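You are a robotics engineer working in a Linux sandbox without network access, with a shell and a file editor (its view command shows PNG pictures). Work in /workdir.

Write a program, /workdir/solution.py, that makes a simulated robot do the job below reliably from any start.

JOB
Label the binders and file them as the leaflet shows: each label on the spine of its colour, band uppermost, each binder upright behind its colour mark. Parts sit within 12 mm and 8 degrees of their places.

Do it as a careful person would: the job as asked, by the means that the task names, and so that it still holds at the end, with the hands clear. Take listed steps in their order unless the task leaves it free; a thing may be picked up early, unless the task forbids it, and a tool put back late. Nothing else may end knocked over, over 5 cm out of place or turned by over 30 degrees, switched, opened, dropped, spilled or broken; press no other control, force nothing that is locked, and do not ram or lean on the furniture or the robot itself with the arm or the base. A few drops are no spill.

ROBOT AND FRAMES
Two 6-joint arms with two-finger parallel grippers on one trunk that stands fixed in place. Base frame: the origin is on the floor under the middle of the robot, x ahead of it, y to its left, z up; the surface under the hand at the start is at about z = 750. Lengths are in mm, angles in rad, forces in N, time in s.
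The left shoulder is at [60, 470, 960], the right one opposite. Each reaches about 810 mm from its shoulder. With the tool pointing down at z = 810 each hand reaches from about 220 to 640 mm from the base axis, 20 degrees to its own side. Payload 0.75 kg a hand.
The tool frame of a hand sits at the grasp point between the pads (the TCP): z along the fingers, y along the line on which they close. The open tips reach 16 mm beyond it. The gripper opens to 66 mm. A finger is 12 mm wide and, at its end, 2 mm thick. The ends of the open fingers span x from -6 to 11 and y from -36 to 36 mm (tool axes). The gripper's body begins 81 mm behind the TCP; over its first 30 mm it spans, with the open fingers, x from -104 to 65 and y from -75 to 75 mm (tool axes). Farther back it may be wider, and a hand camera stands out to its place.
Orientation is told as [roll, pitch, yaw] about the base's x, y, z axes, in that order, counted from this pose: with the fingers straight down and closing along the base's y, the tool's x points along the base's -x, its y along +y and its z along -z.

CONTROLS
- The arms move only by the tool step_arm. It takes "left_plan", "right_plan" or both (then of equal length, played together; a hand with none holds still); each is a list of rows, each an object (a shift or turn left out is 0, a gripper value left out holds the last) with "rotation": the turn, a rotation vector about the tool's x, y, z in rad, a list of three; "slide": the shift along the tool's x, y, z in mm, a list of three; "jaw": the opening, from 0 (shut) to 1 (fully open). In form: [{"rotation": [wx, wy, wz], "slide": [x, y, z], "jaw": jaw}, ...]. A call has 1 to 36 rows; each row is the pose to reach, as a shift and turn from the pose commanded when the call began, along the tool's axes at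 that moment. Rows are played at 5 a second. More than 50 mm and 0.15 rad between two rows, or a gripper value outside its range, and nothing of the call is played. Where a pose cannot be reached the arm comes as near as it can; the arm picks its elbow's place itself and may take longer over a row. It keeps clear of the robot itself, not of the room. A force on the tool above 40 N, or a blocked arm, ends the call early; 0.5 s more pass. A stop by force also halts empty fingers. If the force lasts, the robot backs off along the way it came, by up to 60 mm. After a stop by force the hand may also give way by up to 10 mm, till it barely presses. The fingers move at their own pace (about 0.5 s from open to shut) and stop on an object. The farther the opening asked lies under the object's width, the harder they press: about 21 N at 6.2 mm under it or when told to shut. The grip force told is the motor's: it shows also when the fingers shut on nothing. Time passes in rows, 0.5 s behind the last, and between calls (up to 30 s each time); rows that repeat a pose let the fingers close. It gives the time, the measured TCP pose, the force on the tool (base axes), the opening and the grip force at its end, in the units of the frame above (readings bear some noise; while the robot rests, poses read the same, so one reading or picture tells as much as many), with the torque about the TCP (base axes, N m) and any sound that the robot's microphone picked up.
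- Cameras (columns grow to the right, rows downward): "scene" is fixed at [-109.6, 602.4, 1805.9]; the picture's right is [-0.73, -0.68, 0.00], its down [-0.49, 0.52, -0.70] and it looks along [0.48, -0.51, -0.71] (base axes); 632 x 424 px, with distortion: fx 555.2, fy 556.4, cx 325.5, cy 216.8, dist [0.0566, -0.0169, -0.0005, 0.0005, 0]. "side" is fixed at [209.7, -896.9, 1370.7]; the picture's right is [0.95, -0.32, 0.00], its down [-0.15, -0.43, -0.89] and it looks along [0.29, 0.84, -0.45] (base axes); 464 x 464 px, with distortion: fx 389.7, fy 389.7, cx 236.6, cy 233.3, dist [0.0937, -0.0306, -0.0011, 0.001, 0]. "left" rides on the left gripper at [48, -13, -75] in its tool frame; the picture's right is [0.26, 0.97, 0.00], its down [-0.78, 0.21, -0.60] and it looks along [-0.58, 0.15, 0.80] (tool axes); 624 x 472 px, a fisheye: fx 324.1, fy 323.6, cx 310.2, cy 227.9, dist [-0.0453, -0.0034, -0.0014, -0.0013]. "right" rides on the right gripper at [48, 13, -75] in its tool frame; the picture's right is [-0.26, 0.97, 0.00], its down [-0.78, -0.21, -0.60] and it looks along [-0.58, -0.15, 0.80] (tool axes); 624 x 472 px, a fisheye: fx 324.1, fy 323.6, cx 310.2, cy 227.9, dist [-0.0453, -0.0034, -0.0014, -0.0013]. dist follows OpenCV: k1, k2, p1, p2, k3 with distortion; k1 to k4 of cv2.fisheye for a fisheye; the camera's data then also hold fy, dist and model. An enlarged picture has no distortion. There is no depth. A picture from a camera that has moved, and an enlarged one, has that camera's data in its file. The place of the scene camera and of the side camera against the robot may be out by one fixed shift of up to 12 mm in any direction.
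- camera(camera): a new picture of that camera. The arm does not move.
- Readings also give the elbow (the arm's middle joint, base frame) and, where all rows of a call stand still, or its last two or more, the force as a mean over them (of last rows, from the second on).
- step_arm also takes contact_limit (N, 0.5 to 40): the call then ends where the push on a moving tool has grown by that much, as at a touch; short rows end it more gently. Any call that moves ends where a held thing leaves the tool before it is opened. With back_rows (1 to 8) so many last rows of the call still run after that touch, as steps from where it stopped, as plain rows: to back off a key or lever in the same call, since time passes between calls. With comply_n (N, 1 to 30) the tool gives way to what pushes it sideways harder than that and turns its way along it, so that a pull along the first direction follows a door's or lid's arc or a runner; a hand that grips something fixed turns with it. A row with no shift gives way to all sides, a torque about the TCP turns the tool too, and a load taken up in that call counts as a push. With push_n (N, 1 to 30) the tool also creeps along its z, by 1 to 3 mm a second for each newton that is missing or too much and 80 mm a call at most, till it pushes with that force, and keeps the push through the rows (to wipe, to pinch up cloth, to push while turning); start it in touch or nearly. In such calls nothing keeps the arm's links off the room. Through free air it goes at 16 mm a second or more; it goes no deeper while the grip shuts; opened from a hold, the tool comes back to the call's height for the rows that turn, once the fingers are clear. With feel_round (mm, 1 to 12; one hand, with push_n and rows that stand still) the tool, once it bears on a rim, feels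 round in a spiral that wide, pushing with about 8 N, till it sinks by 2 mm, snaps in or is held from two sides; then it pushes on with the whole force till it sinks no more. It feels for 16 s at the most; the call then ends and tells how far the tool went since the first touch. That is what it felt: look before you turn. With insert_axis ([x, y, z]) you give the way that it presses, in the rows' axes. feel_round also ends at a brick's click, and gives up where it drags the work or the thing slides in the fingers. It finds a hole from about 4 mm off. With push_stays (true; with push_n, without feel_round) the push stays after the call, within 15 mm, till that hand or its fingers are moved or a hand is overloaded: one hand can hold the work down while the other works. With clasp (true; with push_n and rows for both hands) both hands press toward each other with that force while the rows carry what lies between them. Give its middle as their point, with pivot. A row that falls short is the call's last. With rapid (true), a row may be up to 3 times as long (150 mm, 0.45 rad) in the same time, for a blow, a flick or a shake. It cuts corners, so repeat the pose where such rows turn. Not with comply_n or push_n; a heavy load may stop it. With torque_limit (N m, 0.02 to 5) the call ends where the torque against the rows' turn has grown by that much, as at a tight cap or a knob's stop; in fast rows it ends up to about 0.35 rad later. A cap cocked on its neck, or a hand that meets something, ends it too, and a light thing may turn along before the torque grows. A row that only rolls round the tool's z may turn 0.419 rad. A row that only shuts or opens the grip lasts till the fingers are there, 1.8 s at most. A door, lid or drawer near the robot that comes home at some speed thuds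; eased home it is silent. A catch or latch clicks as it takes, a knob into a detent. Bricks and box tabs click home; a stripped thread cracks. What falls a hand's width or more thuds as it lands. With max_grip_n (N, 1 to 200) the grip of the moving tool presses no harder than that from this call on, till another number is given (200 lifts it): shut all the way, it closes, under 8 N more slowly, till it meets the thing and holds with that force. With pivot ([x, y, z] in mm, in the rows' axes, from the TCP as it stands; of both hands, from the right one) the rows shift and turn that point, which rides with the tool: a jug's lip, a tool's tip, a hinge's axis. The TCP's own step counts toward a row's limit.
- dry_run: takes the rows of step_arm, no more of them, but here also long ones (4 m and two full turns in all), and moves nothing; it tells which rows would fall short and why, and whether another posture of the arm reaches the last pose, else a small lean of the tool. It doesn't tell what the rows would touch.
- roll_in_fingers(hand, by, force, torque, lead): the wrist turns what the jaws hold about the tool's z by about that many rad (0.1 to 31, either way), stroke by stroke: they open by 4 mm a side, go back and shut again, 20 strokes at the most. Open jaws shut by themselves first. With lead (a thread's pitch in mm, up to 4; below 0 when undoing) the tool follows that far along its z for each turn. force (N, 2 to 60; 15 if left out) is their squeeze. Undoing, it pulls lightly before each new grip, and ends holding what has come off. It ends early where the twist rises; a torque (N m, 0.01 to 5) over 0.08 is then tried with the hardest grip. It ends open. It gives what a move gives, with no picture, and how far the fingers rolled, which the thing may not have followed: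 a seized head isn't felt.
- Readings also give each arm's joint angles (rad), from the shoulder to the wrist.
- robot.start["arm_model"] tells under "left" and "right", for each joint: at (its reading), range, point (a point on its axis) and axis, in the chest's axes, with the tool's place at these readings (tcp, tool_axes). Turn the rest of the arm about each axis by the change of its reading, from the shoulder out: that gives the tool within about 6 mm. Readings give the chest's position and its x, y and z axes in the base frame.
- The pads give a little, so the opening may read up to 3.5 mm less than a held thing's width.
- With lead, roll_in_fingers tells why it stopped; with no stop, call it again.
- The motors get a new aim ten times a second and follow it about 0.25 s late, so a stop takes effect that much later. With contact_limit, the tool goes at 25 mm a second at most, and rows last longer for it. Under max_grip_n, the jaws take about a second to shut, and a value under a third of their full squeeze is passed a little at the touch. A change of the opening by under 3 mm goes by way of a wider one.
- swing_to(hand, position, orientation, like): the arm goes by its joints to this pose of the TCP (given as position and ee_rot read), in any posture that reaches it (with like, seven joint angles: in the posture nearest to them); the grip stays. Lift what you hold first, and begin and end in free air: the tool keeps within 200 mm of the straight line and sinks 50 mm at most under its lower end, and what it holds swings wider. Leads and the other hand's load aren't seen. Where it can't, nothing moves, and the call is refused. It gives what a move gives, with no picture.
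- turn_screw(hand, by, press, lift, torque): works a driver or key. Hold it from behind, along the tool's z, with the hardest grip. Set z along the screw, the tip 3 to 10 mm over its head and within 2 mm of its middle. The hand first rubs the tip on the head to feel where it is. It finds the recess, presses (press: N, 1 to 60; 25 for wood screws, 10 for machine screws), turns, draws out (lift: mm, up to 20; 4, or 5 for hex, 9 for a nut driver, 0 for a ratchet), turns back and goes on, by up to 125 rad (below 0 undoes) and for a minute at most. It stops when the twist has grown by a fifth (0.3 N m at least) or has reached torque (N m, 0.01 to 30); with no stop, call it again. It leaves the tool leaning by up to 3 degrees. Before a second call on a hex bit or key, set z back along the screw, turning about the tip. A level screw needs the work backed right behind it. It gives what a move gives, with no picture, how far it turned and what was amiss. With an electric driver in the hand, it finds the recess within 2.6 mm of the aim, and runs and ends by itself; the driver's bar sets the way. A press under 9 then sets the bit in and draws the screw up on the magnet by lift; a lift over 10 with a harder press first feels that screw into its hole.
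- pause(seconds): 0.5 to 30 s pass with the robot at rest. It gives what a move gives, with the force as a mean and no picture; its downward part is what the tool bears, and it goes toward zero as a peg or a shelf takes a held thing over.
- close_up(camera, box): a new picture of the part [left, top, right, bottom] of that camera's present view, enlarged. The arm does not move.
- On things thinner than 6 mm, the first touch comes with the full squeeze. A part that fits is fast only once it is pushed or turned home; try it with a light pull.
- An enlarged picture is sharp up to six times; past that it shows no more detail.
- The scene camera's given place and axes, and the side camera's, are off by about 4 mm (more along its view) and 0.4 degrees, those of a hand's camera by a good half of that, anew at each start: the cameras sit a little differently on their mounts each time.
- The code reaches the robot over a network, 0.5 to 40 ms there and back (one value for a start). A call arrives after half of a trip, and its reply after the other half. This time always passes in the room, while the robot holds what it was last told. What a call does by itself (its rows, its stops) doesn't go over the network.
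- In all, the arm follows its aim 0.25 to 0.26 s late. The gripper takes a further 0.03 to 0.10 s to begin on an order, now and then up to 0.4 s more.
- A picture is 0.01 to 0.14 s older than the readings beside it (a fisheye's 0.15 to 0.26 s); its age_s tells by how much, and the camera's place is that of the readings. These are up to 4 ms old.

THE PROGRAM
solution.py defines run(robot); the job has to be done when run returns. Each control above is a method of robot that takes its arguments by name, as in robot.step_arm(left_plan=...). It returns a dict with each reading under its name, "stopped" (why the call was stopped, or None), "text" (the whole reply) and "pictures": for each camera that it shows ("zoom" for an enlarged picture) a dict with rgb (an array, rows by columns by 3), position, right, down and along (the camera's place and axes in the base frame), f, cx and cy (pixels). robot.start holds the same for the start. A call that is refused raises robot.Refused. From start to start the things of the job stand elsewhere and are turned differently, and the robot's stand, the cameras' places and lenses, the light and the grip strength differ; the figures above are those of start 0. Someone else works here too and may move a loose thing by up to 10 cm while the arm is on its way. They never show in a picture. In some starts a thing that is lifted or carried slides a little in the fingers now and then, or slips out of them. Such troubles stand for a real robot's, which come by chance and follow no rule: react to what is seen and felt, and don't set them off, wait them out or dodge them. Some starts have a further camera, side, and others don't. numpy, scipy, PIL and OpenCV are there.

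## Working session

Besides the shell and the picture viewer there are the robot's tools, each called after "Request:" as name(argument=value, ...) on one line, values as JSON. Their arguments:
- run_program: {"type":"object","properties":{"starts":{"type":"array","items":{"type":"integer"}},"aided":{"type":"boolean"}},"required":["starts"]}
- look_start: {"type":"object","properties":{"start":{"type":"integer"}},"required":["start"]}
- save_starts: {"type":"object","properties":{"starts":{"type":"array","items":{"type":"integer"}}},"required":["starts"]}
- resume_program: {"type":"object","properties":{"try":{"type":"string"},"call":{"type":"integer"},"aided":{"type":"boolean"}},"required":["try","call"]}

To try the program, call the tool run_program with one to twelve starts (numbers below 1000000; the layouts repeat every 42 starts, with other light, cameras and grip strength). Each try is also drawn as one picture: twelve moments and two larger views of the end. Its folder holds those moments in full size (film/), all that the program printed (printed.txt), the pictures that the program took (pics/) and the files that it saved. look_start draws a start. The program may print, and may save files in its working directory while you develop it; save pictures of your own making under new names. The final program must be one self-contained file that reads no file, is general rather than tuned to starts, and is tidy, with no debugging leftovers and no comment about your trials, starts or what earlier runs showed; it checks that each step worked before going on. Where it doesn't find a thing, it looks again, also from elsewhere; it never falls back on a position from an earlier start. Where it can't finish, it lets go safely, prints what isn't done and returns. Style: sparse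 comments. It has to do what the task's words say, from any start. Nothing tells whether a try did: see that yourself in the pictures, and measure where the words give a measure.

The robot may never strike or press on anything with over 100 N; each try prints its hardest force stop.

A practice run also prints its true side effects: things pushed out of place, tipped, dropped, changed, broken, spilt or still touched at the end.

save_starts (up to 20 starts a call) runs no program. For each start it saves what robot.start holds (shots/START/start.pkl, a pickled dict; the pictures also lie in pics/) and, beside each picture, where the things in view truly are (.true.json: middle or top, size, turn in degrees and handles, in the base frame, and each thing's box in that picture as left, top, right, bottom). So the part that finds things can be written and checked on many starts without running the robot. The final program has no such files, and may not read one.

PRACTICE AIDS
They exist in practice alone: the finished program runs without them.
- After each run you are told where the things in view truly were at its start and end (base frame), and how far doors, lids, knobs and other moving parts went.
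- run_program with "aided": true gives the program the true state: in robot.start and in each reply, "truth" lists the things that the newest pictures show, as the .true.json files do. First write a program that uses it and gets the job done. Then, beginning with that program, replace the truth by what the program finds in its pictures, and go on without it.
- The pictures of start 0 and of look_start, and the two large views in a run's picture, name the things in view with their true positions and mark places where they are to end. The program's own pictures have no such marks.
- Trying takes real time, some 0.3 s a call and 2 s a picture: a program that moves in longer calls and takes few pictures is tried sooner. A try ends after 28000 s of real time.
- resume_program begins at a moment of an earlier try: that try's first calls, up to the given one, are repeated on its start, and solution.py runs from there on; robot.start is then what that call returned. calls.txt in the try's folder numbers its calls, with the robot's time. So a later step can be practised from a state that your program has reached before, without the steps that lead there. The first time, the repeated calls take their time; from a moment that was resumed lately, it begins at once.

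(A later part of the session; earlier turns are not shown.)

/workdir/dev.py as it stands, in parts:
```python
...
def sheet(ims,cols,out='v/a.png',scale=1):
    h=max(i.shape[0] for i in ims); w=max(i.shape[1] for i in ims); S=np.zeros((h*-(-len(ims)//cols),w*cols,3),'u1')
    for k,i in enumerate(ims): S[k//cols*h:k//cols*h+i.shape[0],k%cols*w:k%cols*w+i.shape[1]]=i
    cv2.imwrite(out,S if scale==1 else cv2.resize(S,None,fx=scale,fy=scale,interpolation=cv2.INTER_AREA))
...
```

```bash
cd /workdir; cat src/60_scene.py
```

```text
# -------------------------------------------------------------------- scene

SURVEYS = {
    'binders': [(370, 280, 1190, 0, 0.1), (370, 180, 1180, 0, 0.1), (370, 400, 1180, 0, 0.1), (300, 300, 1130, 0, 0.35)],
    'block': [(340, -120, 1100, 0.4, 0.12), (330, -50, 1080, 0.6, 0.15), (380, -180, 1120, 0.2, 0.2)],
    'holder': [(370, -400, 1220, 0, 0.2), (380, -330, 1210, 0, 0.25), (400, -490, 1210, 0, 0.25), (300, -400, 1150, 0, 0.3)]}
REST = {'left': grasp((330, 430, 1170), 0.2), 'right': grasp((330, -470, 1180), 0.2)}


def grid(xs, ys, z, yaws):
    return np.stack(np.meshgrid(xs, ys, z, yaws), -1).reshape(-1, 4)


def around(T, far, grain, turn, turn_step):
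    steps, turns = np.arange(-far, far + 1, grain), np.arange(-turn, turn + 1e-6, turn_step)
    return grid(T[0, 3] + steps, T[1, 3] + steps, T[2, 3], yaw_of(T) + turns)


def level(T, z):
    return flat(T[0, 3], T[1, 3], z, yaw_of(T))


def upper_rim(T):
    return int(np.argmax([(T @ rim)[2, 2] for rim in RIMS]))


def squarely(T):
    """Whether a binder is known to stand or lie on one of its faces."""
    return np.abs(T[2, :3]).max() > 1 - 1e-9


def spine_up(T):
    return squarely(T) and T[2, 2] > 0.5


def in_sorter(T):
    return T[2, 3] > STAND_TOP + 4


class Scene:
    """Where things are, as the hand cameras last showed them."""

    def __init__(self, robot):
        self.robot = robot
        self.arms = {side: Arm(robot, side) for side in SHOULDER}
        self.left, self.right = self.arms['left'], self.arms['right']
        self.block = self.holder = self.sorter = None
        self.home, self.near_side = None, 1
        self.binders, self.labels, self.seen_by, self.last_seen, self.votes = {}, {}, {}, {}, {}
        self.laid, self.stuck, self.filed = set(), set(), set()
        self.marks = {colour: k for k, colour in enumerate(LEAFLET_MARKS)}

    def sorter_box(self):
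        return box(self.sorter, (-90, -142, -1), (90, 142, 50))

    def obstacles(self, without=()):
        boxes = list(ROOM)
        if self.sorter is not None and 'sorter' not in without:
            boxes.append(self.sorter_box())
        if self.block is not None and 'block' not in without:
            boxes += [box(self.block, (-33, -115, -60), (33, 115, 0)), box(self.block, (-59, -100, -2), (0, 100, 0))]
        if self.holder is not None and 'holder' not in without:
            boxes += holder_boxes(self.holder)
        boxes += [binder_box(T) for colour, T in self.binders.items() if colour not in without and colour not in self.filed]
        return boxes + [binder_box(self.slot(colour), 3) for colour in self.filed if colour not in without]

    def slot(self, colour):
        return self.holder @ slot_place(self.marks[colour])

    def other(self, arm):
        return self.right if arm is self.left else self.left

    def go(self, arm, goal, jaw=None, without=()):
        other = self.other(arm)
        if goal is not REST[arm.side] and not (other.colour or other.waiting):
            self.rest(other)
        boxes = self.obstacles(without)
        centres, radii = balls(other, other.q[None], other.opening)
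        boxes += [box(shift(*c), -np.full(3, r), np.full(3, r)) for c, r in zip(centres[0, 9:], radii[9:])]
        q = arm.ik(goal)
        if slack(q) < -0.08:
            raise Trouble(f'the {arm.side} arm does not reach there')
        pace = (40, 0.13) if arm.load is None else (30, 0.1)
        for _ in range(2):
            arm.follow(route(arm, q, boxes), *pace, jaw=jaw)
            far, angle = apart(arm.pose, goal)
            if far < 16 and angle < 0.08:
                return
            show(arm, 'fell short', goal)
            arm.anchor()

    def rest(self, arm):
        if arm.pose[1, 3] * np.sign(SHOULDER[arm.side][1]) < 300 or arm.pose[2, 3] < 1060:
            self.go(arm, REST[arm.side])

    def survey_views(self, arm, thing):
        for x, y, z, yaw, lean in SURVEYS[thing]:
            self.go(arm, flat(x, y, z, yaw) @ grasp((0, 0, 0), lean), arm.widest)
            yield arm.view()

    def calibrate(self, arm):
        """Finds how the camera sits on the hand from the outline of the open fingers."""
        side, best = arm.side, None
        for x, y, yaw in ((300, 330, 0.9), (290, 230, 1.2), (300, 420, 0.0)):
            sign = 1 if side == 'left' else -1
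            self.go(arm, flat(x, sign * y, 1080, -sign * yaw) @ grasp((0, 0, 0), -0.3), jaw=66)
            fit = arm.picture().fit(finger_edges(arm.opening), lambda x: inv(MOUNT[side] @ nudged(x)),
                                             np.diag(np.square([2, 2, 3, 0.004, 0.004, 0.004])), (22, 12, 6, 3))
            DBG('mount', side, fit.x[:3], round(fit.share, 2))
            if best is None or fit.share > best.share:
                best = fit
            if best.share > 0.62:
                break
        arm.mount = MOUNT[side] @ nudged(best.x)

    def blockers(self, without=()):
        boxes = [binder_box(T, -1) for colour, T in self.binders.items() if colour not in without and colour not in self.filed]
        return boxes + [binder_box(self.slot(colour), 5) for colour in self.filed if colour not in without]

    def guesses(self, arm, view, name, was, patches, places, grain=8, keep=4):
        """Where a level thing may be, and by how much that may be out: as it was, near there, and by a search."""
        if was is not None:
            if self.seen_by.get(name) is arm:
                yield [was], 4
            yield [was @ shift(x, y) for x in (0, -11, 11) for y in (0, -9, 9, -18, 18)], 10
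        if places is None:
            places = around(was, 128, grain, 0.6, grain / 110)
        eye, found = arm.camera[:3, 3], view.search(arm.camera, patches, places, grain, keep)
        yield [flat(*eye + (place[:3] - eye) * (places[0, 2] - eye[2]) / (place[2] - eye[2]), place[3]) for place in found], 21

    def see_binder(self, arm, view, colour, places=None):
        """Looks for a binder that stands spine up."""
        was = self.binders.get(colour)
        height = SORTER_TOP if was is None else was[2, 3]

        def model(T, eye):
            return binder_edges(colour, eye, 100 if height == SORTER_TOP else 168, colour in self.laid), self.blockers((colour,))

        for guesses, doubt in self.guesses(arm, view, colour, was, spine_patches(colour), places):
            fit = arm.locate(view, guesses, model, (doubt, doubt, 0.7, 0.03, 0.004, doubt / 250))
            if fit is None:
                continue
            ring = norm(fit.edges[:, :2] - (-71, 0), axis=1) < 8
            across = fit.agree[np.abs(fit.edges[:, 3]) < 0.5].sum()
            DBG('binder', colour, doubt, fit.count, round(fit.share, 2), fit.agree[ring].sum(), across, round(fit.strain), view=view, fit=fit, arm=arm, name=colour + ' binder')
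            if fit.count >= 35 and fit.share > (0.5 if doubt < 5 else 0.6) and across >= 8 and (was is not None or fit.agree[ring].sum() >= 14):
                self.binders[colour], self.seen_by[colour] = level(arm.believe(fit), height), arm
                return True
        return False

    def see_upright(self, arm, view, colour, anywhere=False):
        """Looks for a binder that stands upright on the table."""
        def model(T, eye):
            return upright_edges(colour, eye), self.blockers((colour,))

        for guesses, doubt in self.guesses(arm, view, colour, self.binders[colour] @ TOP_EDGE, upright_patches(colour), None):
            if doubt > 10 and not anywhere:
                break
            fit = arm.locate(view, guesses, model, (doubt, doubt, 0.7, 0.004, 0.004, doubt / 250))
            if fit is not None:
                DBG('upright', colour, doubt, fit.count, round(fit.share, 2), round(fit.strain), fit.place[:2, 3], view=view, fit=fit, arm=arm)
            if fit is not None and fit.count >= 45 and fit.share > 0.6:
                self.binders[colour], self.seen_by[colour] = level(arm.believe(fit), UPRIGHT_TOP) @ UPRIGHT, arm
                return True
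        return False

    def look_at_upright(self, arm, colour):
        top = self.binders[colour] @ TOP_EDGE
        points = apply(top, patch([-95, -30, 30, 95], [-14, 14], [5, -110, -215])[0])
        return self.look_at(arm, points, 300, lambda view: self.see_upright(arm, view, colour, True), slant=0.7 * top[:3, 1])

    def settled(self, T):
        """A binder's pose, made exact where it stands or lies on the table or stands in the sorter."""
        middle, axis = T @ MIDDLE, np.argmax(np.abs(T[2, :3]))
        up = T[:3, axis] * np.sign(T[2, axis])
        floor = TABLE
        if self.sorter is not None and gaps(middle[None, :3, 3] * (1, 1, 0) + TABLE * Z, 0, [self.sorter_box()]) < 0:
            floor += SORTER_TOP - STAND_TOP
        height = floor + (111, 11, 84)[axis]
        in_holder = gaps(middle[None, :3, 3] * (1, 1, 0) + TABLE * Z, 0, holder_boxes(self.holder)).min() < 20
        if up[2] < 0.997 or abs(middle[2, 3] - height) > 12 or in_holder:
            return T
        upright = Rotation.align_vectors([Z], [up])[0].as_matrix() @ T[:3, :3]
        return pose(upright, (*middle[:2, 3], height)) @ inv(MIDDLE)

    def see_anyhow(self, arm, view, colour, guess=None):
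        """Looks for a binder in any position, near where it was or at a guess."""
        blockers, labelled = self.blockers((colour,)) + holder_cores(self.holder), colour in self.laid
        place = self.binders[colour] if guess is None else guess
        for doubt, reaches in ((10, (24, 14, 8, 4)), (5, (10, 6, 3))):
            upward = np.abs(place[2, :3]).round() * squarely(place)
            freedom = np.r_[np.where(upward, 0.7, doubt), np.where(upward == squarely(place), doubt / 130, 0.004)]
            fit = arm.locate(view, [place], lambda T, eye: (whole_edges(colour, eye, labelled), blockers), freedom, reaches)
            if fit is None:
                return False
            place = self.settled(fit.place)
        DBG('anyhow', colour, fit.count, round(fit.share, 2), round(fit.strain), apply(fit.place, (0, 0, -84)), fit.place[2, :3] * 100, view=view, fit=fit, arm=arm)
        if fit.count < 60 or fit.share < 0.62:
            return False
        self.binders[colour], self.seen_by[colour] = self.settled(arm.believe(fit)), arm
        votes = self.votes.setdefault(colour, np.zeros(4))
        for k, T in enumerate(fit.place @ TWINS):
            edges = telling_edges(colour, apply(inv(T), arm.camera[:3, 3]), labelled)
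            edges = edges[~hidden(arm.camera[:3, 3], apply(T, edges[:, :3]), blockers)]
            if len(edges):
                marks = view.fit(edges, lambda x: inv(arm.camera) @ T @ shift(*x), np.eye(3), (4, 3))
                votes[k] += 2 * marks.count - marks.shown.sum()
        DBG('   votes', votes)
        return True

    def tell_sides(self, colour):
        """Takes the binder to lie the way round that its marks speak for; whether they do so clearly."""
        votes = self.votes[colour]
        best = np.argmax(votes)
        self.binders[colour], self.votes[colour] = self.binders[colour] @ TWINS[best], votes[np.arange(4) ^ best]
        return np.diff(np.sort(votes))[-1] > 7

    def look_at_binder(self, arm, colour, slant=0.5):
        binder = self.binders[colour]
        across = binder[:3, 1] * (1, 1, 0) + binder[:3, 2] * (1, 1, 0) * abs(binder[2, 1])
        return self.look_at(arm, apply(binder, patch(np.linspace(-120, 120, 5), 0, [10, -84, -178])[0]), 330,
                            lambda view: self.see_anyhow(arm, view, colour), slant=slant * across / max(norm(across), 1))

    def see_standing(self, arm, view, colour):
        binder = self.binders[colour]
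        if squarely(binder) and binder[2, 0] > 0.5:
            return self.see_upright(arm, view, colour)
        return (self.see_binder if spine_up(binder) else self.see_anyhow)(arm, view, colour)

    def label_offset(self, arm, view, colour):
        """Where the label lies on its binder's spine, seen from the place that it is meant for."""
        place = self.binders[colour] @ shift(LABEL_ON_SPINE)
        fit = arm.locate(view, [place @ shift(x) for x in (0, -12, 12)], lambda T, eye: (field_edges(colour, 2), ()),
                         (10, 6, 0.2, 0.002, 0.002, 0.15))
        DBG('label', colour, fit.count, round(fit.share, 2), (inv(place) @ fit.place)[:2, 3], np.degrees(yaw_of(inv(place) @ fit.place)).round(1), view=view, fit=fit, arm=arm)
        if fit.count < 35 or fit.share < 0.6:
            raise Trouble(f'the {colour} label does not show on its spine')
        return inv(place) @ fit.place

    def find_binder(self, colour):
        if self.find_binders([colour]):
            raise Trouble(f'the {colour} binder is not to be seen')

    def find_binders(self, colours):
        places = grid(np.arange(330, 660, 8), np.arange(20, 620, 8), SORTER_TOP, np.arange(-0.8, 0.81, 0.08))
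        missing = list(colours)
        for colour in colours:
            self.binders.pop(colour, None)
        for view in self.survey_views(self.left, 'binders'):
            missing = [c for c in missing if not self.see_binder(self.left, view, c, places)]
            if not missing:
                break
        return missing

    def read_colours(self, arm, view, places):
        """Which colour shows at which of six places."""
        colours = list(LEAFLET_MARKS)
        pixels = view.project(apply(inv(arm.camera) @ places, patch([-4, 0, 4], [-4, 0, 4], 0)[0]))
        seen = np.median(sample(view.lab, pixels), axis=1)
        misfit = np.abs(wrap(np.arctan2(seen[:, 2], seen[:, 1])[:, None] - np.radians([TINTS[c][2] for c in colours])))
        shown = sample(view.clear, pixels).all(1) & (norm(seen[:, 1:], axis=1) > 8)
        rows, picks = linear_sum_assignment(misfit ** 2 * shown[:, None])
        if shown.sum() >= 5 and misfit[rows, picks][shown].max() < 0.45:
            return {colours[j]: k for k, j in zip(rows, picks)}
        return None

    def see_block(self, arm, view, places=None, again=False):
        """Looks for the label block; again means that it was the last thing that this arm saw."""
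        for guesses, doubt in self.guesses(arm, view, 'block', self.block, block_patches(self.labels), places):
            labels = self.labels if self.block is not None else self.read_colours(arm, view, guesses[0] @ BANDS)
            fit = labels is not None and arm.locate(view, guesses, lambda T, eye: (block_edges(labels), self.blockers()),
                                                    None if again and doubt < 5 else (20, 20, 0.3, 0.002, 0.002, 0.08))
            if not fit:
                continue
            DBG('block', doubt, fit.count, round(fit.share, 2), round(fit.strain), view=view, fit=fit, arm=arm, name='label block')
            if fit.count >= 50 and fit.share > 0.65:
                self.block, self.labels, self.seen_by['block'] = level(arm.believe(fit), BLOCK_TOP), labels, arm
                return True
        return False

    def find_block(self):
        places = grid(np.arange(300, 690, 8), np.arange(-300, 200, 8), BLOCK_TOP, np.arange(-1.0, 1.01, 0.08))
        if not any(self.see_block(self.right, view, places) for view in self.survey_views(self.right, 'block')):
            raise Trouble('the label block is not to be seen')

    def look_at(self, arm, points, distance, see, avoid=(), slant=(0, 0, 0)):
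        """Tries one viewpoint after another until see(view) succeeds."""
        tried = list(avoid)
        for attempt in range(3):
            tried.append(viewpoint(arm, points, self.obstacles(), distance * (1 + 0.2 * attempt), tried, attempt, slant))
            self.go(arm, tried[-1], arm.widest)
            if see(arm.view()):
                return True
        return False

    def look_at_block(self, arm, avoid=(), again=False):
        points = apply(self.block, patch([-50, -15, 25], np.linspace(-105, 105, 7), 1)[0])
        if not self.look_at(arm, points, 300, lambda view: self.see_block(arm, view, again=again), avoid):
            self.find_block()

    def align(self, arm):
        """Sees the block from two places, which tells how the hand is turned against the readings."""
        for _ in range(3):
            self.look_at_block(arm, [arm.pose], True)
            DBG('error', arm.side, arm.error * np.r_[[1000] * 6, 1, 1, 1], np.sqrt(np.diag(arm.doubt))[5] * 1000)
            if arm.doubt[5, 5] < 0.02 ** 2:
                break

    def holder_blockers(self, T, without=None):
        return holder_cores(T) + [binder_box(T @ slot_place(self.marks[c]), 6) for c in self.filed if c != without]

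    def see_holder(self, view, places=None):
        arm, edges, best = self.right, holder_edges(), None
        for guesses, doubt in self.guesses(arm, view, 'holder', self.holder, holder_patches(), places, 12, 12):
            fit = arm.locate(view, guesses, lambda T, eye: (edges, self.holder_blockers(T)), (doubt, doubt, 0.3, 0.002, 0.002, doubt / 250))
            if fit is None:
                continue
            DBG('holder', doubt, fit.count, round(fit.share, 2), round(fit.strain), view=view, fit=fit, arm=arm, name='binder holder')
            if best is None or fit.merit > 1.15 * best.merit:
                best = fit
            if best.count >= 70 and best.share > 0.7 and doubt < 5:
                break
        if best is None or best.count < 70 or best.share < 0.55:
            return False
        self.holder, self.seen_by['holder'] = level(arm.believe(best), TABLE), arm
        return True

    def glimpse_holder(self, view):
        """Whether what little shows of the holder agrees with the last sight of it."""
        arm, edges = self.right, holder_edges()
        fit = arm.locate(view, [self.holder], lambda T, eye: (edges, self.holder_blockers(T)))
        if fit is None:
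            return True
        DBG('holder glimpse', fit.count, round(fit.share, 2), round(fit.strain), view=view, fit=fit, arm=arm, name='binder holder')
        if fit.count >= 30 and fit.share > 0.55:
            self.holder = level(arm.believe(fit), TABLE)
        return fit.shown.sum() < 50 or fit.share > 0.35

    def holder_unmoved(self, view):
        before = self.holder
        return self.see_holder(view) and apart(before, self.holder)[0] < 18

    def look_past_binder(self, near):
        """Sees the holder from a pose close to near(), with a binder in the right hand."""
        arm, tried = self.right, []
        for attempt in range(5):
            edges, blockers = moved(self.holder, holder_edges()[::3]), self.holder_blockers(self.holder)
            tried.append(viewpoint_with_load(arm, near(), edges, blockers, self.obstacles(), tried, attempt))
            try:
                self.go(arm, tried[-1])
            except NoWay:
                continue
            if self.holder_unmoved(arm.view(top=True)):
                return True
        return False

    def see_filed(self, view, colour):
        """Where a binder stands, seen from the place that it is meant for."""
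        top = self.slot(colour) @ TOP_EDGE
        fit = self.right.locate(view, [top @ shift(0, y, z) for z in (0, 20) for y in (0, -6, 6)],
                                lambda T, eye: (upright_edges(colour, eye), self.holder_blockers(self.holder, colour)),
                                (5, 4, 4, 0.02, 0.04, 0.02))
        if fit is None:
            return None
        off = inv(top) @ fit.place
        DBG('filed', colour, fit.count, round(fit.share, 2), off[:3, 3], np.degrees(rotvec(off)), view=view, fit=fit, arm=self.right)
        return off if fit.count >= 30 and fit.share > 0.45 else None

    def look_at_holder(self, avoid=()):
        points = apply(self.holder, [(x, y, z) for x in (-110, -40, 40, 110) for y, z in DIVIDER[[0, 3, 5, 7, 9]]])
        return self.look_at(self.right, points, 290, self.holder_unmoved, avoid)

    def find_holder(self):
        places = grid(np.arange(350, 760, 12), np.arange(-640, -190, 12), TABLE, np.arange(-np.pi, np.pi, 0.13))
        if not any(self.see_holder(view, places) for view in self.survey_views(self.right, 'holder')):
            raise Trouble('the holder is not to be seen')
```

```bash
cd /workdir; cat src/80_steps.py src/90_dbg.py; cat exp_res.py exp2.py exp_drop.py
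```

```text
# -------------------------------------------------------------------- steps

class Job(Planner):

    def survey(self):
        for arm in self.arms.values():
            arm.anchor()
            self.calibrate(arm)
        self.find_block()
        self.align(self.right)
        self.find_holder()
        self.look_at_holder([self.right.pose])
        self.near_side = 1 if apply(inv(self.holder), SHOULDER['right'])[0] > 0 else -1
        self.look_at_block(self.left)
        self.align(self.left)
        self.find_binders(LEAFLET_MARKS)
        places = np.array(list(self.binders.values()))
        self.sorter = flat(*places[:, :2, 3].mean(0), TABLE, np.median([yaw_of(T) for T in places]))

    def home_in(self, arm, goal, see, jaw=None, abreast=True, within=1.0):
        """Looks and corrects until the hand stands where goal() wants it; abreast puts the camera in the grip's plane."""
        aside = shift(y=-arm.mount[1, 3] * abreast)
        for _ in range(4):
            self.go(arm, goal() @ aside, jaw)
            if not see(arm.view(top=True)):
                return False
            far, angle = apart(arm.pose, goal() @ aside)
            DBG('  home', round(far, 1), round(np.degrees(angle), 1))
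            if far < 12 and angle < 0.06:
                arm.settle(goal(), within)
                return True
        return False

    def shut(self, arm, low, high, back, name, force=200):
        """Closes the fingers; unless they meet something of the right width, it lets go again."""
        wide = arm.opening
        if arm.jaw(0, max_grip_n=force) > high:
            arm.jaw(0, 5)
        if not low <= arm.opening <= high:
            show(arm, 'missed')
            arm.jaw(wide, 2)
            arm.slide(back, step=15)
            raise Lost(name)

    def drag_holder(self, target):
        arm = self.right
        room, _, G = self.drag_choice(target)
        DBG('drag', room, self.holder[:2, 3], target[:2, 3], np.degrees(yaw_of(inv(self.holder) @ target)).round())
        if room <= 0:
            raise Trouble('the holder cannot be moved')
        if not self.home_in(arm, lambda: backed(self.holder @ G, 55), self.holder_unmoved, 24, False, 2):
            raise Lost('holder')
        arm.creep(self.holder @ G)
        self.shut(arm, 1, 6, backed(arm.pose, 55), 'holder')
        try:
            arm.slide(target @ G, step=8)
        finally:
            show(arm, 'dragged', target @ G)
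            self.holder = level(arm.pose @ inv(G), TABLE)
            self.seen_by.pop('holder')
            arm.release(24)
            arm.slide(backed(arm.pose, 55), step=15)
        if not self.look_at_holder():
            raise Lost('holder')
        tell('binder holder')

    def place_holder(self, colours):
        """Draws the holder nearer for the slots that are out of reach, and puts it back once those are filled."""
        if self.home is not None and apart(self.holder, self.home)[0] > 35:
            target = shift(*(self.holder - self.home)[:3, 3] * 20 / apart(self.holder, self.home)[0]) @ self.home
            if all(self.filing_choice(c, target)[0] > (0.5, 0.15)[len(self.filed) >= 4] for c in colours[:2]) and self.drag_choice(target)[0] > 0:
                self.drag_holder(target)
        if self.filing_choice(colours[0], self.holder)[0] <= (0.3, 0.1)[len(self.filed) >= 4]:
            room, _, target = self.pull_choice(colours[:3])
            if room > 0:
                home = self.holder if self.home is None else self.home
                self.drag_holder(target)
                self.home = home

    def grip_binder(self, arm, colour, G, approach, opening):
        if not self.home_in(arm, lambda: approach(self.binders[colour] @ G), lambda view: self.see_standing(arm, view, colour),
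                            opening, within=1.5):
            raise Lost(colour)
        binder = self.binders[colour]
        arm.creep(binder @ G, stage=32)
        show(arm, 'at binder', binder @ G)
        self.shut(arm, 18, 25, approach(binder @ G), colour)
        off = G @ inv(arm.pose) @ self.binders.pop(colour)
        arm.load, arm.colour = inv(G) @ pose(rot(1, rotvec(off)[1]), off[:3, 3] * (1, 0, 1)), colour

    def set_down(self, arm, place):
        self.go(arm, lifted(place, 35) @ inv(arm.load))
        arm.settle(lifted(place, 12) @ inv(arm.load), 1.5)
        arm.slide(lifted(place, -2) @ inv(arm.load), step=5)
        show(arm, 'down', place @ inv(arm.load))
        colour = arm.colour
        self.binders[colour], self.seen_by[colour] = place, arm
        arm.release(24, 44)
        arm.slide(backed(arm.pose, 60), step=20)
        if not (self.see_binder(arm, arm.view(), colour) if spine_up(place) else self.look_at_upright(arm, colour)):
            raise Lost(colour)
        tell(colour + ' spine label', colour + ' binder')

    def bring(self, colour):
        """Carries a binder by its spine to where both hands can work on it."""
        room, _, station = self.station_choice(colour)
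        DBG('station', room, station[:2, 3], np.degrees(yaw_of(station)).round())
        if room < -0.4:
            raise Trouble(f'there is no room to work on the {colour} binder')
        arm, G, way = self.spine_choice(colour, station)[2:]
        planned = self.binders[colour]
        self.grip_binder(arm, colour, G, lambda T: lifted(T, 45), 36)
        arm.slide(*[shift(*(T - planned)[:3, 3]) @ arm.pose for T in way], step=20)
        self.set_down(arm, station)

    def take_label(self, colour):
        arm, G = self.label_choice(colour, self.binders[colour])[2:]

        def grip(height):
            return lifted(self.block @ label_place(self.labels[colour]) @ G, height)

        if not self.home_in(arm, lambda: grip(30), lambda view: self.see_block(arm, view), 30, False, 2):
            raise Lost('block')
        arm.settle(grip(0), 0.8, step=10)
        show(arm, 'at label', grip(0))
        self.shut(arm, 14, 20, grip(30), 'block', 8)
        arm.label, arm.colour = inv(arm.pose) @ self.block @ label_place(self.labels.pop(colour)), colour
        arm.slide(lifted(arm.pose, 45), step=8)

    def lay_label(self, colour, arm):
        def goal(height):
            return lifted(self.binders[colour] @ shift(LABEL_ON_SPINE) @ inv(arm.label), height)

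        if not self.home_in(arm, lambda: goal(35), lambda view: self.see_binder(arm, view, colour), within=2):
            raise Lost(colour)
        height = 7 + (arm.pose @ arm.label)[2, 3] - (arm.pose @ inv(TIP))[2, 3]
        arm.settle(goal(height), 1.5, 2, step=8)
        show(arm, 'over spine', goal(height))
        arm.release(30)
        self.laid.add(colour)
        arm.slide(lifted(arm.pose, 40), step=15, jaw=50)

    def press_label(self, colour):
        arm, G = self.right, self.press_choice(colour, self.binders[colour])[2]

        def label():
            return self.binders[colour] @ shift(LABEL_ON_SPINE)

        self.go(arm, lifted(label() @ G, 60), jaw=50)
        view = arm.view()
        if not self.see_binder(arm, view, colour):
            raise Lost(colour)
        place = label() @ self.label_offset(arm, view, colour)
        arm.jaw(0, max_grip_n=200)
        for x in (0, -22, 22):
            spot = place @ shift(x) @ G
            arm.settle(lifted(spot, 8), 2)
            arm.slide(lifted(spot, -9), step=4)
            arm.send([arm.aim] * 3)
            show(arm, 'pressed', spot)
            arm.slide(lifted(spot, 8), step=10)
        arm.slide(lifted(place @ G, 60), step=20)
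        arm.jaw(50)
        view = arm.view()
        if not self.see_binder(arm, view, colour):
            raise Lost(colour)
        self.label_offset(arm, view, colour)
        self.stuck.add(colour); tell(colour + ' spine label', colour + ' binder')

    def stand_upright(self, colour):
        """Tips a binder up, or takes it by its top, and stands it where it can be taken for filing."""
        arm, binder = self.right, self.binders[colour]
        if spine_up(binder):
            G = self.tipping_choice(colour, binder)[2]
        else:
            G = best_of((self.top_room(colour, binder, G), abs(G[2, 3] + 84) / 200 + 0.1 * abs(G[2, 2]), G) for G in FILING_GRIPS)[2]
        room, _, place = self.upright_choice(colour, G)
        DBG('stand', room, (place @ TOP_EDGE)[:3, 3], np.degrees(yaw_of(place @ TOP_EDGE)).round())
        self.grip_binder(arm, colour, G, lambda T: backed(T, 60), 40)
        if spine_up(binder):
            binder = arm.pose @ arm.load
            arm.slide(*[tipped(binder, a) @ inv(arm.load) for a in TIPPING[1:]], step=20)
        arm.slide(lifted(arm.pose, 35), step=15)
        self.set_down(arm, place)

    def raise_binder(self, colour, rim):
        """Clasps a flat binder between the fingertips of both hands and swings it up."""
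        ways, seen = {arm: self.clasp_choice(colour, self.binders[colour], rim, arm)[2] for arm in self.arms.values()}, {}

        def beside(arm):
            return clasping(seen.get(arm, self.binders[colour]), rim, *ways[arm], 14)

        try:
            for arm in self.arms.values():
                if not self.home_in(arm, lambda: lifted(beside(arm)[0], 50), lambda view: self.see_anyhow(arm, view, colour), 66, False, 2):
                    raise Lost(colour)
                seen[arm], arm.waiting = self.binders[colour], True
                arm.creep(beside(arm)[0])
                arm.settle(beside(arm)[0], 1.5)
            swings = {arm: clasping(seen[arm], rim, *ways[arm], -12) for arm in seen}
            together(self.robot, {arm: line_of_poses(arm.pose, swings[arm][0], 4)[:1] + list(np.linspace(beside(arm)[0], swings[arm][0], 6)[1:]) for arm in seen})
            for arm in seen: show(arm, 'clasp', swings[arm][0])
            for k, n in ((1, 1), (2, 3), (5, 5), (10, 5), (15, 6)):
                together(self.robot, {arm: np.linspace(swings[arm][k - 1], swings[arm][k], 4)[1:] if n == 1 else swings[arm][k:k + n] for arm in seen})
                for arm in seen: show(arm, 'swung', swings[arm][k + n - 1])
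                arm.picture(); tell(colour + ' binder')
            together(self.robot, {arm: np.linspace(swings[arm][-1], beside(arm)[-1], 8)[1:] for arm in seen})
            self.binders[colour] = self.settled(raised(self.binders[colour], rim)[-1])
        finally:
            for arm in self.arms.values():
                arm.waiting = False
        for arm in seen:
            arm.slide(backed(arm.pose, 50), step=20)
        if not self.look_at_binder(self.right, colour):
            raise Lost(colour)

    def enter(self, way):
        """Takes the held binder into its slot, and lowers it behind the lip as far as it goes."""
        arm = self.right
        arm.creep(*way[1:-3])
        arm.settle(way[-4], 2, 2, step=12)
        show(arm, 'entering', way[-4])
        arm.creep(way[-3], stage=32, came=way[:-4])
        for goal in way[-2:]:
            arm.slide(goal, step=10)
            if apart(arm.pose, goal)[0] > 8:
                break
        show(arm, 'down', way[-1])

    def file(self, colour):
        arm = self.right
        room, _, G, entry = self.filing_choice(colour, self.holder)
        DBG('filing', room, G[2, 3] + 84, np.degrees(np.arcsin(-G[2, 2])).round(), entry)
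        if room <= 0:
            raise Trouble(f'the {colour} slot is out of reach')
        if self.top_room(colour, self.binders[colour], G) <= 0.1:
            return self.stand_upright(colour)
        self.grip_binder(arm, colour, G, lambda T: backed(T, 60), 40)
        arm.slide(lifted(arm.pose, 40), step=15)

        def way():
            return [T @ inv(arm.load) for T in entry_poses(self.holder, self.marks[colour], entry)]

        for attempt in range(3):
            if not self.look_past_binder(lambda: way()[0]):
                raise Lost('holder')
            if self.home_in(arm, lambda: way()[0], self.glimpse_holder, abreast=False):
                tell(colour + ' binder', 'binder holder')
                try:
                    self.enter([shift(*self.holder[:3, 1] * (0, 4, -4)[attempt]) @ T for T in way()])
                    break
                except Blocked:
                    DBG('!! blocked entry')
        else:
            raise Lost('holder')
        self.filed.add(colour)
        arm.release(27)
        arm.slide(backed(arm.pose, 45), step=15)
        view = arm.view()
        self.glimpse_holder(view)
        self.see_filed(view, colour); tell(colour + ' binder', 'binder holder', colour + ' spine label')

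    def step(self, colour, later):
        """Does the next thing that this binder needs."""
        binder = self.binders.get(colour)
        holding = [arm for arm in self.arms.values() if arm.label is not None]
        if binder is None:
            self.find_binder(colour)
        elif holding:
            self.lay_label(colour, holding[0])
        elif not spine_up(binder):
            self.place_holder([colour, *later])
            self.file(colour)
        elif in_sorter(binder) or self.badly_placed(colour):
            self.place_holder([colour, *later])
            self.bring(colour)
        elif colour in self.labels:
            self.take_label(colour)
        elif colour not in self.laid:
            raise Trouble(f'the {colour} label is lost')
        elif colour not in self.stuck:
            self.press_label(colour)
        else:
            self.stand_upright(colour)

    def let_go(self, arm):
        """Stands a held binder on the table."""
        arm.view(top=True)
        for place in islice(self.free_places(arm), 0, 30, 10):
            try:
                return self.set_down(arm, place)
            except Trouble:
                if arm.load is None:
                    return

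    def recover(self, trouble):
        for arm in self.arms.values():
            if arm.load is not None:
                self.let_go(arm)
        if isinstance(trouble, Slip) and trouble.thing == 'binder':
            self.last_seen[trouble.colour] = trouble.place
        elif isinstance(trouble, Lost):
            if trouble.name == 'holder':
                self.look_at_holder() or self.find_holder()
            elif trouble.name == 'block':
                self.look_at_block(self.right)
            else:
                self.last_seen[trouble.name] = self.binders.pop(trouble.name)

    def work(self):
        self.survey()
        order = sorted(LEAFLET_MARKS, key=lambda colour: self.marks[colour] * self.near_side)
        for colour in order:
            DBG('=====', colour)
            troubles = 0
            for _ in range(24):
                if colour in self.filed or troubles > 3:
                    break
                try:
                    self.step(colour, [c for c in order if c != colour and c not in self.filed])
                except Trouble as trouble:
                    troubles += 1
                    note(self, trouble)
                    try:
                        self.recover(trouble)
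                    except Trouble as more:
                        note(self, more)
        for arm in self.arms.values():
            self.rest(arm)


import pickle, time
np.set_printoptions(precision=1, suppress=True, linewidth=170)
def truth(r): return {t['name']:t for t in r.get('truth',[])}
def show(A,tag='',goal=None):
    r,h=A.reply,A.side
    extra=[l for l in r['text'].split('\n') if not l.startswith(('t:','left_','right_','chest','left joints','right joints','stopped'))]
    e='' if goal is None else f"e {A.pose[:3,3]-goal[:3,3]} {np.degrees(apart(A.pose,goal)[1]):.1f}"
    DBG(tag,h[0],r['t'],A.pose[:3,3],e,'F',A.force,'o',A.opening,r[h+'_finger_force'],(r['stopped'] or '')[:90],extra or '')
OUT=open('dbg.txt','w') if __name__!='__main__' and 'workdir' not in __import__('os').getcwd()[-8:] else None; LOG=[]; TRUE={}; VERBOSE=True
def DBG(*a,view=None,fit=None,arm=None,name=None):
    extra=''
    if view is not None:
        LOG.append(dict(tag=a,pic={k:v for k,v in view.lens.items() if k!='rgb'},n=getattr(view,'n',None),side=arm.side,q=arm.q,error=arm.error.copy(),doubt=arm.doubt.copy(),opening=arm.opening,mount=arm.mount,load=arm.load,place=fit.place,x=fit.x,edges=fit.edges.astype('f4'),shown=fit.shown,agree=fit.agree,true=dict(TRUE),name=name))
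        t=TRUE.get(name)
        if t: extra=f"| err {fit.place[:2,3]-t['centre'][:2]} {np.degrees(wrap(yaw_of(fit.place)-np.radians(t['yaw']+(0 if 'holder' in name else 90)))):.1f}"
        extra+=f" #{view.n}"
    print(*a,extra,file=OUT,flush=True)
class Spy:
    def __init__(s,robot): s.r=robot; s.start=robot.start; s.Refused=robot.Refused; s.n=0; s.drop=None; TRUE.update(truth(robot.start))
    def __getattr__(s,k):
        def call(**kw):
            s.n+=1
            if k=='step_arm' and s.drop and s.drop(kw):
                side=[p for p in kw if p.endswith('_plan')][0]; rows=kw[side]; cut=int(s.at*(len(rows)-1)); s.drop=None
                rows=[dict(r) for r in rows[:cut+2]]
                for r in rows[cut:]: r['jaw']=0.55
                s.r.step_arm(**{side:rows}); s.n+=1
                r=s.r.step_arm(**{side:[{'jaw':0}]*3}); r['stopped']='the held thing left the tool'; DBG('DROPPED',s.n); return r
            r=getattr(s.r,k)(**kw)
            if k=='camera':
                TRUE.update(truth(r))
                for p in r['pictures'].values(): p['n']=s.n
            return r
        return call
View.n=property(lambda v:v.lens.get('n'))
def tell(*names):
    DBG('   true',*[(n,TRUE[n]['centre'],TRUE[n]['yaw'],TRUE[n]['tilt']) for n in names if n in TRUE])
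def dump(): pickle.dump(LOG,open('log.pkl','wb'))
def snapshot(S,name):
    import copy
    st={k:v for k,v in S.__dict__.items() if k not in('robot','arms','left','right','seen_by') and not callable(v)}
    st['arms']={k:{a:b for a,b in A.__dict__.items() if a not in('robot','reply')} for k,A in S.arms.items()}
    st['seen_by']={k:A.side for k,A in S.seen_by.items()}; st['n']=S.robot.n
    pickle.dump(st,open(name,'wb'))
def note(S,e):
    import traceback
    where='>'.join(f.name for f in traceback.extract_tb(e.__traceback__)[1:])
    DBG('!!!!!',e,where,'call',S.robot.n); print('!',S.robot.n,e,where[5:60])
    for A in S.arms.values(): show(A,'   at')
    snapshot(S,f'state{S.robot.n}.pkl')
def restore(robot,path):
    st=pickle.load(open(path,'rb')); J=Job(Spy(robot)); J.robot.n=st['n']
    J.robot.start=dict(robot.start,pictures=pickle.load(open('/workdir/shots/0/start.pkl','rb'))['pictures'])
    for A in st['arms'].values(): A['waiting']=False
    for k,v in st.items():
        if k=='arms':
            for side,d in v.items(): J.arms[side].__dict__.update(d)
        elif k=='seen_by': J.seen_by={a:J.arms[b] for a,b in v.items()}
        elif k!='n': setattr(J,k,v)
    return J
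def restore(robot,path):
    st=pickle.load(open(path,'rb')); J=Job(Spy(robot)); J.robot.n=st['n']
    J.robot.start=dict(robot.start,pictures=pickle.load(open('/workdir/shots/0/start.pkl','rb'))['pictures'])
    for A in st['arms'].values(): A['waiting']=False
    for k,v in st.items():
        if k=='arms':
            for side,d in v.items(): J.arms[side].__dict__.update(d)
        elif k=='seen_by': J.seen_by={a:J.arms[b] for a,b in v.items()}
        elif k!='n': setattr(J,k,v)
    return J
def run(robot):
    S=restore(robot,'/workdir/runs/032_start33/dragged.pkl'); c='red'; arm=S.right
    try:
        DBG(S.raising_choice(c,S.binders[c]),[S.clasp_choice(c,S.binders[c],SPINE,a) for a in S.arms.values()])
        S.raise_binder(c,SPINE); tell('red binder')
        snapshot(S,'raised.pkl'); print(S.robot.n)
    except Exception as e:
        import traceback; print(traceback.format_exc()[-600:])
    finally: dump()
def plan_drop(S,phase,at):
    import inspect
    def when(kw):
        names=[f.function for f in inspect.stack()]
        held=any(A.colour for A in S.arms.values())
        return held and 'go' in names and {0:'bring',1:'stand_upright',2:'look_past_binder',3:'lay_label',4:'home_in'}[phase] in names and (phase!=4 or 'file' in names)
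    S.robot.drop,S.robot.at=when,at
class Done(Exception): pass
def run(robot):
    S=Job(Spy(robot)); key=tuple(int(v) for v in robot.start['left_position'][:2])
    phase,at=PLANS[key]; plan_drop(S,phase,at)
    def recover(t):
        if not isinstance(t,Slip): raise Done
        arm=[A for A in S.arms.values() if A.opening<5 and apart(A.pose,t.place)[0]<200][0]
        arm.anchor(); arm.slide(lifted(arm.pose,50),jaw=66); snapshot(S,'dropped.pkl'); DBG('LIFTED',S.robot.n); print('call',S.robot.n)
        c=apply(t.place,(0,0,-84*(t.thing=='binder'))); S.last_seen[t.colour]=t.place
        S.binders['ghost']=None; del S.binders['ghost']
        pts=np.array([(c[0]+x,c[1]+y,z) for x in (-150,0,150) for y in (-170,-60,60,170) for z in (760,880)]); tried=[]
        ob=S.obstacles; S.obstacles=lambda without=(): ob(without)+[box(shift(c[0],c[1]),(-170,-170,0),(170,170,760))]
        for k in range(3):
            tried.append(viewpoint(arm,pts,S.obstacles(),380,tried,k,(0,0,0))); S.go(arm,tried[-1]); v=arm.view()
            class F: place=t.place; x=np.zeros(15); edges=np.zeros((1,15)); shown=agree=np.zeros(1,bool)
            DBG('around',t.colour,view=v,fit=F,arm=arm)
        tell(t.colour+' binder',t.colour+' spine label'); raise Done
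    S.recover=recover
    try: S.work()
    except Done: pass
    except Exception as e:
        import traceback; DBG(traceback.format_exc()); print('FAILED',repr(e),[f.name for f in traceback.extract_tb(e.__traceback__)][1:])
    finally: dump()
PLANS={(270, 105): (0, 0.3), (361, 211): (0, 0.6), (341, 90): (0, 0.85), (316, 159): (0, 0.1), (355, 679): (1, 0.5), (320, 149): (2, 0.5), (410, 305): (2, 0.9), (332, 119): (4, 0.9), (334, 114): (3, 0.5), (270, 104): (0, 0.45)}
```

```bash
cd /workdir; ls runs/040*; ls runs/040*/pics runs/040*/film; cat runs/040*/dbg.txt | cut -c1-230; cat dev.py | head -80
```

```text
calls.txt
dbg.txt
film
film.png
log.pkl
pics
printed.txt
solution.py
runs/040_start33/film:
00_101s.png
01_108s.png
02_108s.png
03_114s.png
04_120s.png
05_127s.png
06_127s.png
07_135s.png
08_146s.png
09_158s.png
10_158s.png
11_159s.png

runs/040_start33/pics:
090_right.json
090_right.png
095_left.json
095_left.png
106_right.json
106_right.png
117_right.json
117_right.png
120_right.json
120_right.png
123_right.json
123_right.png
127_right.json
127_right.png
130_right.json
130_right.png
138_right.json
138_right.png
141_right.json
141_right.png
145_right.json
145_right.png
(np.float64(0.049762756105199646), 0.0, 0) [(np.float64(0.23857630784590925), 0.06666666666666667, (np.float64(-1.0), 0.5, np.float64(-1.2217304763960306))), (1.0, 0.0, (np.float64(1.0), 0.65, np.float64(1.2217304763960306)))] 
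anyhow red 124 0.78 0 [ 313.2 -160.3  761. ] [  0. 100.   0.]  #75
   votes [16.  0.  0. -8.] 
  home 9.4 0.3 
anyhow red 125 0.88 0 [ 307.2 -161.1  760.9] [  0. 100.   0.]  #85
   votes [ 26.   0.   0. -16.] 
  home 4.1 1.3 
clasp l 125.3 [254.5 -77.6 792. ] e [-1.9  8.  -2.1] 1.7 F [-6.8 24.2  9.7] o 65.9 0.8   
clasp r 125.3 [ 282.6 -266.8  795.6] e [  5.4 -11.8  -2.4] 1.8 F [ -0.2 -16.1  -1.1] o 65.9 0.1   
swung l 126.4 [256.3 -75.4 791.9] e [ -1.3  10.1 -13.6] 2.5 F [-2.3 10.6 -5. ] o 65.9 1.0   
swung r 126.4 [ 284.7 -263.8  806.5] e [ 6.2 -9.1 -3. ] 1.9 F [ 0.6 -9.7 -6.9] o 65.9 0.5   
   true ('red binder', [319.0, -157.0, 766.0], -83.0, 87) 
swung l 128.8 [262.8 -74.1 821.3] e [ -4.    9.9 -17.4] 2.9 F [-3.3  8.7 -6.2] o 65.9 0.9   
swung r 128.8 [ 291.2 -261.6  839.2] e [ 3.5 -8.4 -3.4] 1.0 F [ 0.3 -8.  -7.4] o 65.9 0.1   
   true ('red binder', [324.0, -157.0, 784.0], -155.0, 87) 
swung l 131.4 [281.  -77.8 874.2] e [-17.5   1.5 -12. ] 3.1 F [-8.1 11.4 -1.9] o 65.9 0.8   
swung r 131.4 [ 325.3 -261.8  886.1] e [  6.1 -13.9  -4. ] 1.6 F [ -0.5 -10.6  -6.2] o 65.9 0.5   
   true ('red binder', [337.0, -158.0, 811.0], -164.0, 88) 
swung l 134.0 [331.8 -71.4 916.1] e [-14.2   0.7  -1.8] 2.1 F [-15.1  22.6   3.7] o 65.9 1.2   
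swung r 134.0 [ 380.  -254.9  920.6] e [ 13.4 -14.9  -1.2] 2.4 F [ -3.4 -11.6   3.4] o 65.9 0.1   
   true ('red binder', [364.0, -156.0, 830.0], -166.0, 90) 
swung l 136.8 [421.3 -52.5 924.4] e [ 7.7  9.5 -3.7] 1.2 F [-10.7  17.3  -2. ] o 65.9 0.3   
swung r 136.8 [ 439.5 -241.   929. ] e [  5.5 -12.3  -3. ] 1.2 F [-7.3 -7.6 -1.1] o 65.9 0.0   
   true ('red binder', [392.0, -150.0, 837.0], -174.0, 89) 
anyhow red 56 0.19 1 [ 397.3 -153.1  834. ] [  0.1   0.1 100. ]  #113
anyhow red 16 0.07 0 [ 392.2 -150.2  834. ] [  0.   0. 100.]  #116
anyhow red 21 0.07 0 [ 404.3 -160.2  834. ] [ -0.  -0. 100.]  #119
import json,glob,os,sys
for _f in sorted(glob.glob('/workdir/src/[1-9][05]_*.py')): exec(compile(open(_f).read(),_f,'exec'))
def project0(p,P):
    d=np.atleast_2d(P)-p['position']; x,y,z=d@p['right'],d@p['down'],d@p['along']
    if p.get('model')=='fisheye':
        r=np.hypot(x,y)+1e-9; t=np.arctan2(r,z); k=p['dist']; g=t*(1+k[0]*t**2+k[1]*t**4+k[2]*t**6+k[3]*t**8)/r; u,v=x*g,y*g
    else:
        u,v=x/z,y/z
        if 'dist' in p:
            k=p['dist']; r2=u*u+v*v; g=1+k[0]*r2+k[1]*r2**2+k[4]*r2**3
            u,v=u*g+2*k[2]*u*v+k[3]*(r2+2*u*u),v*g+k[2]*(r2+2*v*v)+2*k[3]*u*v
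    return np.c_[p['f']*u+p['cx'],p.get('fy',p['f'])*v+p['cy']]
def load(f):
    f=f[:-4] if f.endswith('.png') else f
    p=json.load(open(f+'.json'))
    p={k:(np.array(v) if isinstance(v,list) else v) for k,v in p.items()}
    p['rgb']=cv2.imread(f+'.png')[...,::-1].copy(); return p
def rectify(p,T,xr,yr,s,grid=10,gamma=1):
    A,B=np.meshgrid(np.arange(xr[0],xr[1],1/s),np.arange(yr[1],yr[0],-1/s))
    P=np.c_[A.ravel(),B.ravel(),0*A.ravel()]@T[:3,:3].T+T[:3,3]
    u=project0(p,P).astype('f4').reshape(*A.shape,2)
    im=cv2.remap(p['rgb'],u[...,0],u[...,1],cv2.INTER_CUBIC)[...,::-1]
    im=(255*(im/255.)**gamma).astype('u1').copy()
    if grid:
      for x in range(int(np.ceil(xr[0]/grid)*grid),xr[1],grid):
        c=int(round((x-xr[0])*s)); im[::6,c]=(255,255,0); cv2.putText(im,str(x),(c+1,im.shape[0]-4),0,.33,(255,255,255),1)
      for y in range(int(np.ceil(yr[0]/grid)*grid),yr[1],grid):
        c=min(int(round((yr[1]-y)*s)),im.shape[0]-1); im[c,::6]=(255,255,0); cv2.putText(im,str(y),(1,c-1),0,.33,(255,255,255),1)
    return im
def truths(s):
    T={}
    for f in glob.glob(f'/workdir/shots/{s}/pics/*.true.json'):
        for t in json.load(open(f))['things']: T[t['name']]=t
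    return T
def sheet(ims,cols,out='v/a.png',scale=1):
    h=max(i.shape[0] for i in ims); w=max(i.shape[1] for i in ims); S=np.zeros((h*-(-len(ims)//cols),w*cols,3),'u1')
    for k,i in enumerate(ims): S[k//cols*h:k//cols*h+i.shape[0],k%cols*w:k%cols*w+i.shape[1]]=i
    cv2.imwrite(out,S if scale==1 else cv2.resize(S,None,fx=scale,fy=scale,interpolation=cv2.INTER_AREA))
def overlay(v,T,E,f=None,s=1,gamma=.7,im=None):
    if im is None: im=cv2.resize((255*(v.lens['rgb'][...,::-1]/255.)**gamma).astype('u1'),None,fx=s,fy=s,interpolation=cv2.INTER_CUBIC)
    for k,u in enumerate(v.project(apply(T,E[:,:3]))):
        if f is None or f.shown[k]: cv2.circle(im,tuple(((u+.5)*s).astype(int)),1 if s>1 else 0,(0,255,0) if f is None or f.agree[k] else (255,0,255),-1 if s>1 else 2)
    return im
def logview(d,e):
    p=dict(e['pic']); p['rgb']=cv2.imread(picfile(d,e['n']))[...,::-1].copy()
    v=View(p); v.cover_fingers(e['mount'],e['opening']); return v
def trueplace(t,n):
    if 'holder' in n: return flat(*t['centre'][:2],750,np.radians(t['yaw']))
    return flat(*t['centre'][:2],BLOCK_TOP if 'block' in n else t['foot_top_z'][1],np.radians(t['yaw']+90))

def picfile(d,n):
    calls=[int(l.split()[0]) for l in open(d+'/calls.txt') if l.split()[-1:]==['camera']]
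    fs=[f for f in sorted(glob.glob(d+'/pics/*.png'),key=lambda f:int(os.path.basename(f).split('_')[0])) if '/000_' not in f]
    return fs[calls.index(n)]
def fitview(d,e,s=1):
    v=logview(d,e)
    class F: shown=e['shown']; agree=e['agree']
    x=e['x'] if len(e['x'])==15 else np.zeros(15)
    T=shift(*(e['error']+x[:9])[6:])@fk(e['side'],e['q']+(e['error']+x[:9])[:6])
    im=overlay(v,inv(T@e['mount'])@e['place'],e['edges'],F,s)
    cv2.putText(im,f"{d.split('start')[1]} #{e['n']} "+' '.join(str(t) for t in e['tag'][:5]),(5,15),0,.5,(255,255,255),1); return im
def fits(*specs,cols=2,scale=1):
    """specs: (run, start, call numbers or negative log indices)"""
    ims=[]
    for r,s,*ns in specs:
        d=glob.glob(f'/workdir/runs/{r:03d}_start{s}*')[0] if not os.path.exists(f'/workdir/runs/{r:03d}_start{s}') else f'/workdir/runs/{r:03d}_start{s}'
        L=pickle.load(open(d+'/log.pkl','rb'))
        for n in ns:
            es=[L[n]] if n<0 else [e for e in L if e['n']==n][:1]
            ims+= [fitview(d,e) for e in es] or [cv2.imread(picfile(d,n))]
    sheet(ims,cols,scale=scale)
class FA(Arm):
    def __init__(s,e):
        s.side=e['side']; s.q=e['q']; s.error=e['error']; s.doubt=e['doubt']; s.mount=e['mount']; s.opening=e['opening']; s.load=e['load']; s.label=None
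```

```bash
cd /workdir; python3 -c "
from dev import *
import glob
d='runs/040_start33/'
ims=[cv2.imread(f) for f in [d+'pics/127_right.png',d+'pics/130_right.png',d+'pics/138_right.png']]+[cv2.imread(f) for f in sorted(glob.glob(d+'film/*'))[6:9]]
ims=[cv2.resize(i,(624,int(i.shape[0]*624/i.shape[1]))) for i in ims]
sheet(ims,3,scale=0.8)"; tail -32 runs/040_start33/calls.txt | tr '\n' ';'
```

```text
88 121.7 s step_arm;89 122.6 s step_arm;90 123.5 s step_arm;91 125.3 s step_arm;92 126.4 s step_arm;93 127.4 s pause;94 127.5 s camera;95 128.8 s step_arm;96 129.8 s pause;97 129.9 s camera;98 131.4 s step_arm;99 132.5 s pause;100 132.5 s camera;101 134.0 s step_arm;102 135.1 s pause;103 135.1 s camera;104 136.8 s step_arm;105 137.9 s pause;106 137.9 s camera;107 139.8 s step_arm;108 141.0 s step_arm;109 142.1 s step_arm;110 145.8 s step_arm;111 146.9 s step_arm;112 147.9 s pause;113 148.0 s camera;114 152.1 s step_arm;115 153.1 s pause;116 153.1 s camera;117 157.6 s step_arm;118 158.6 s pause;119 158.6 s camera;
```

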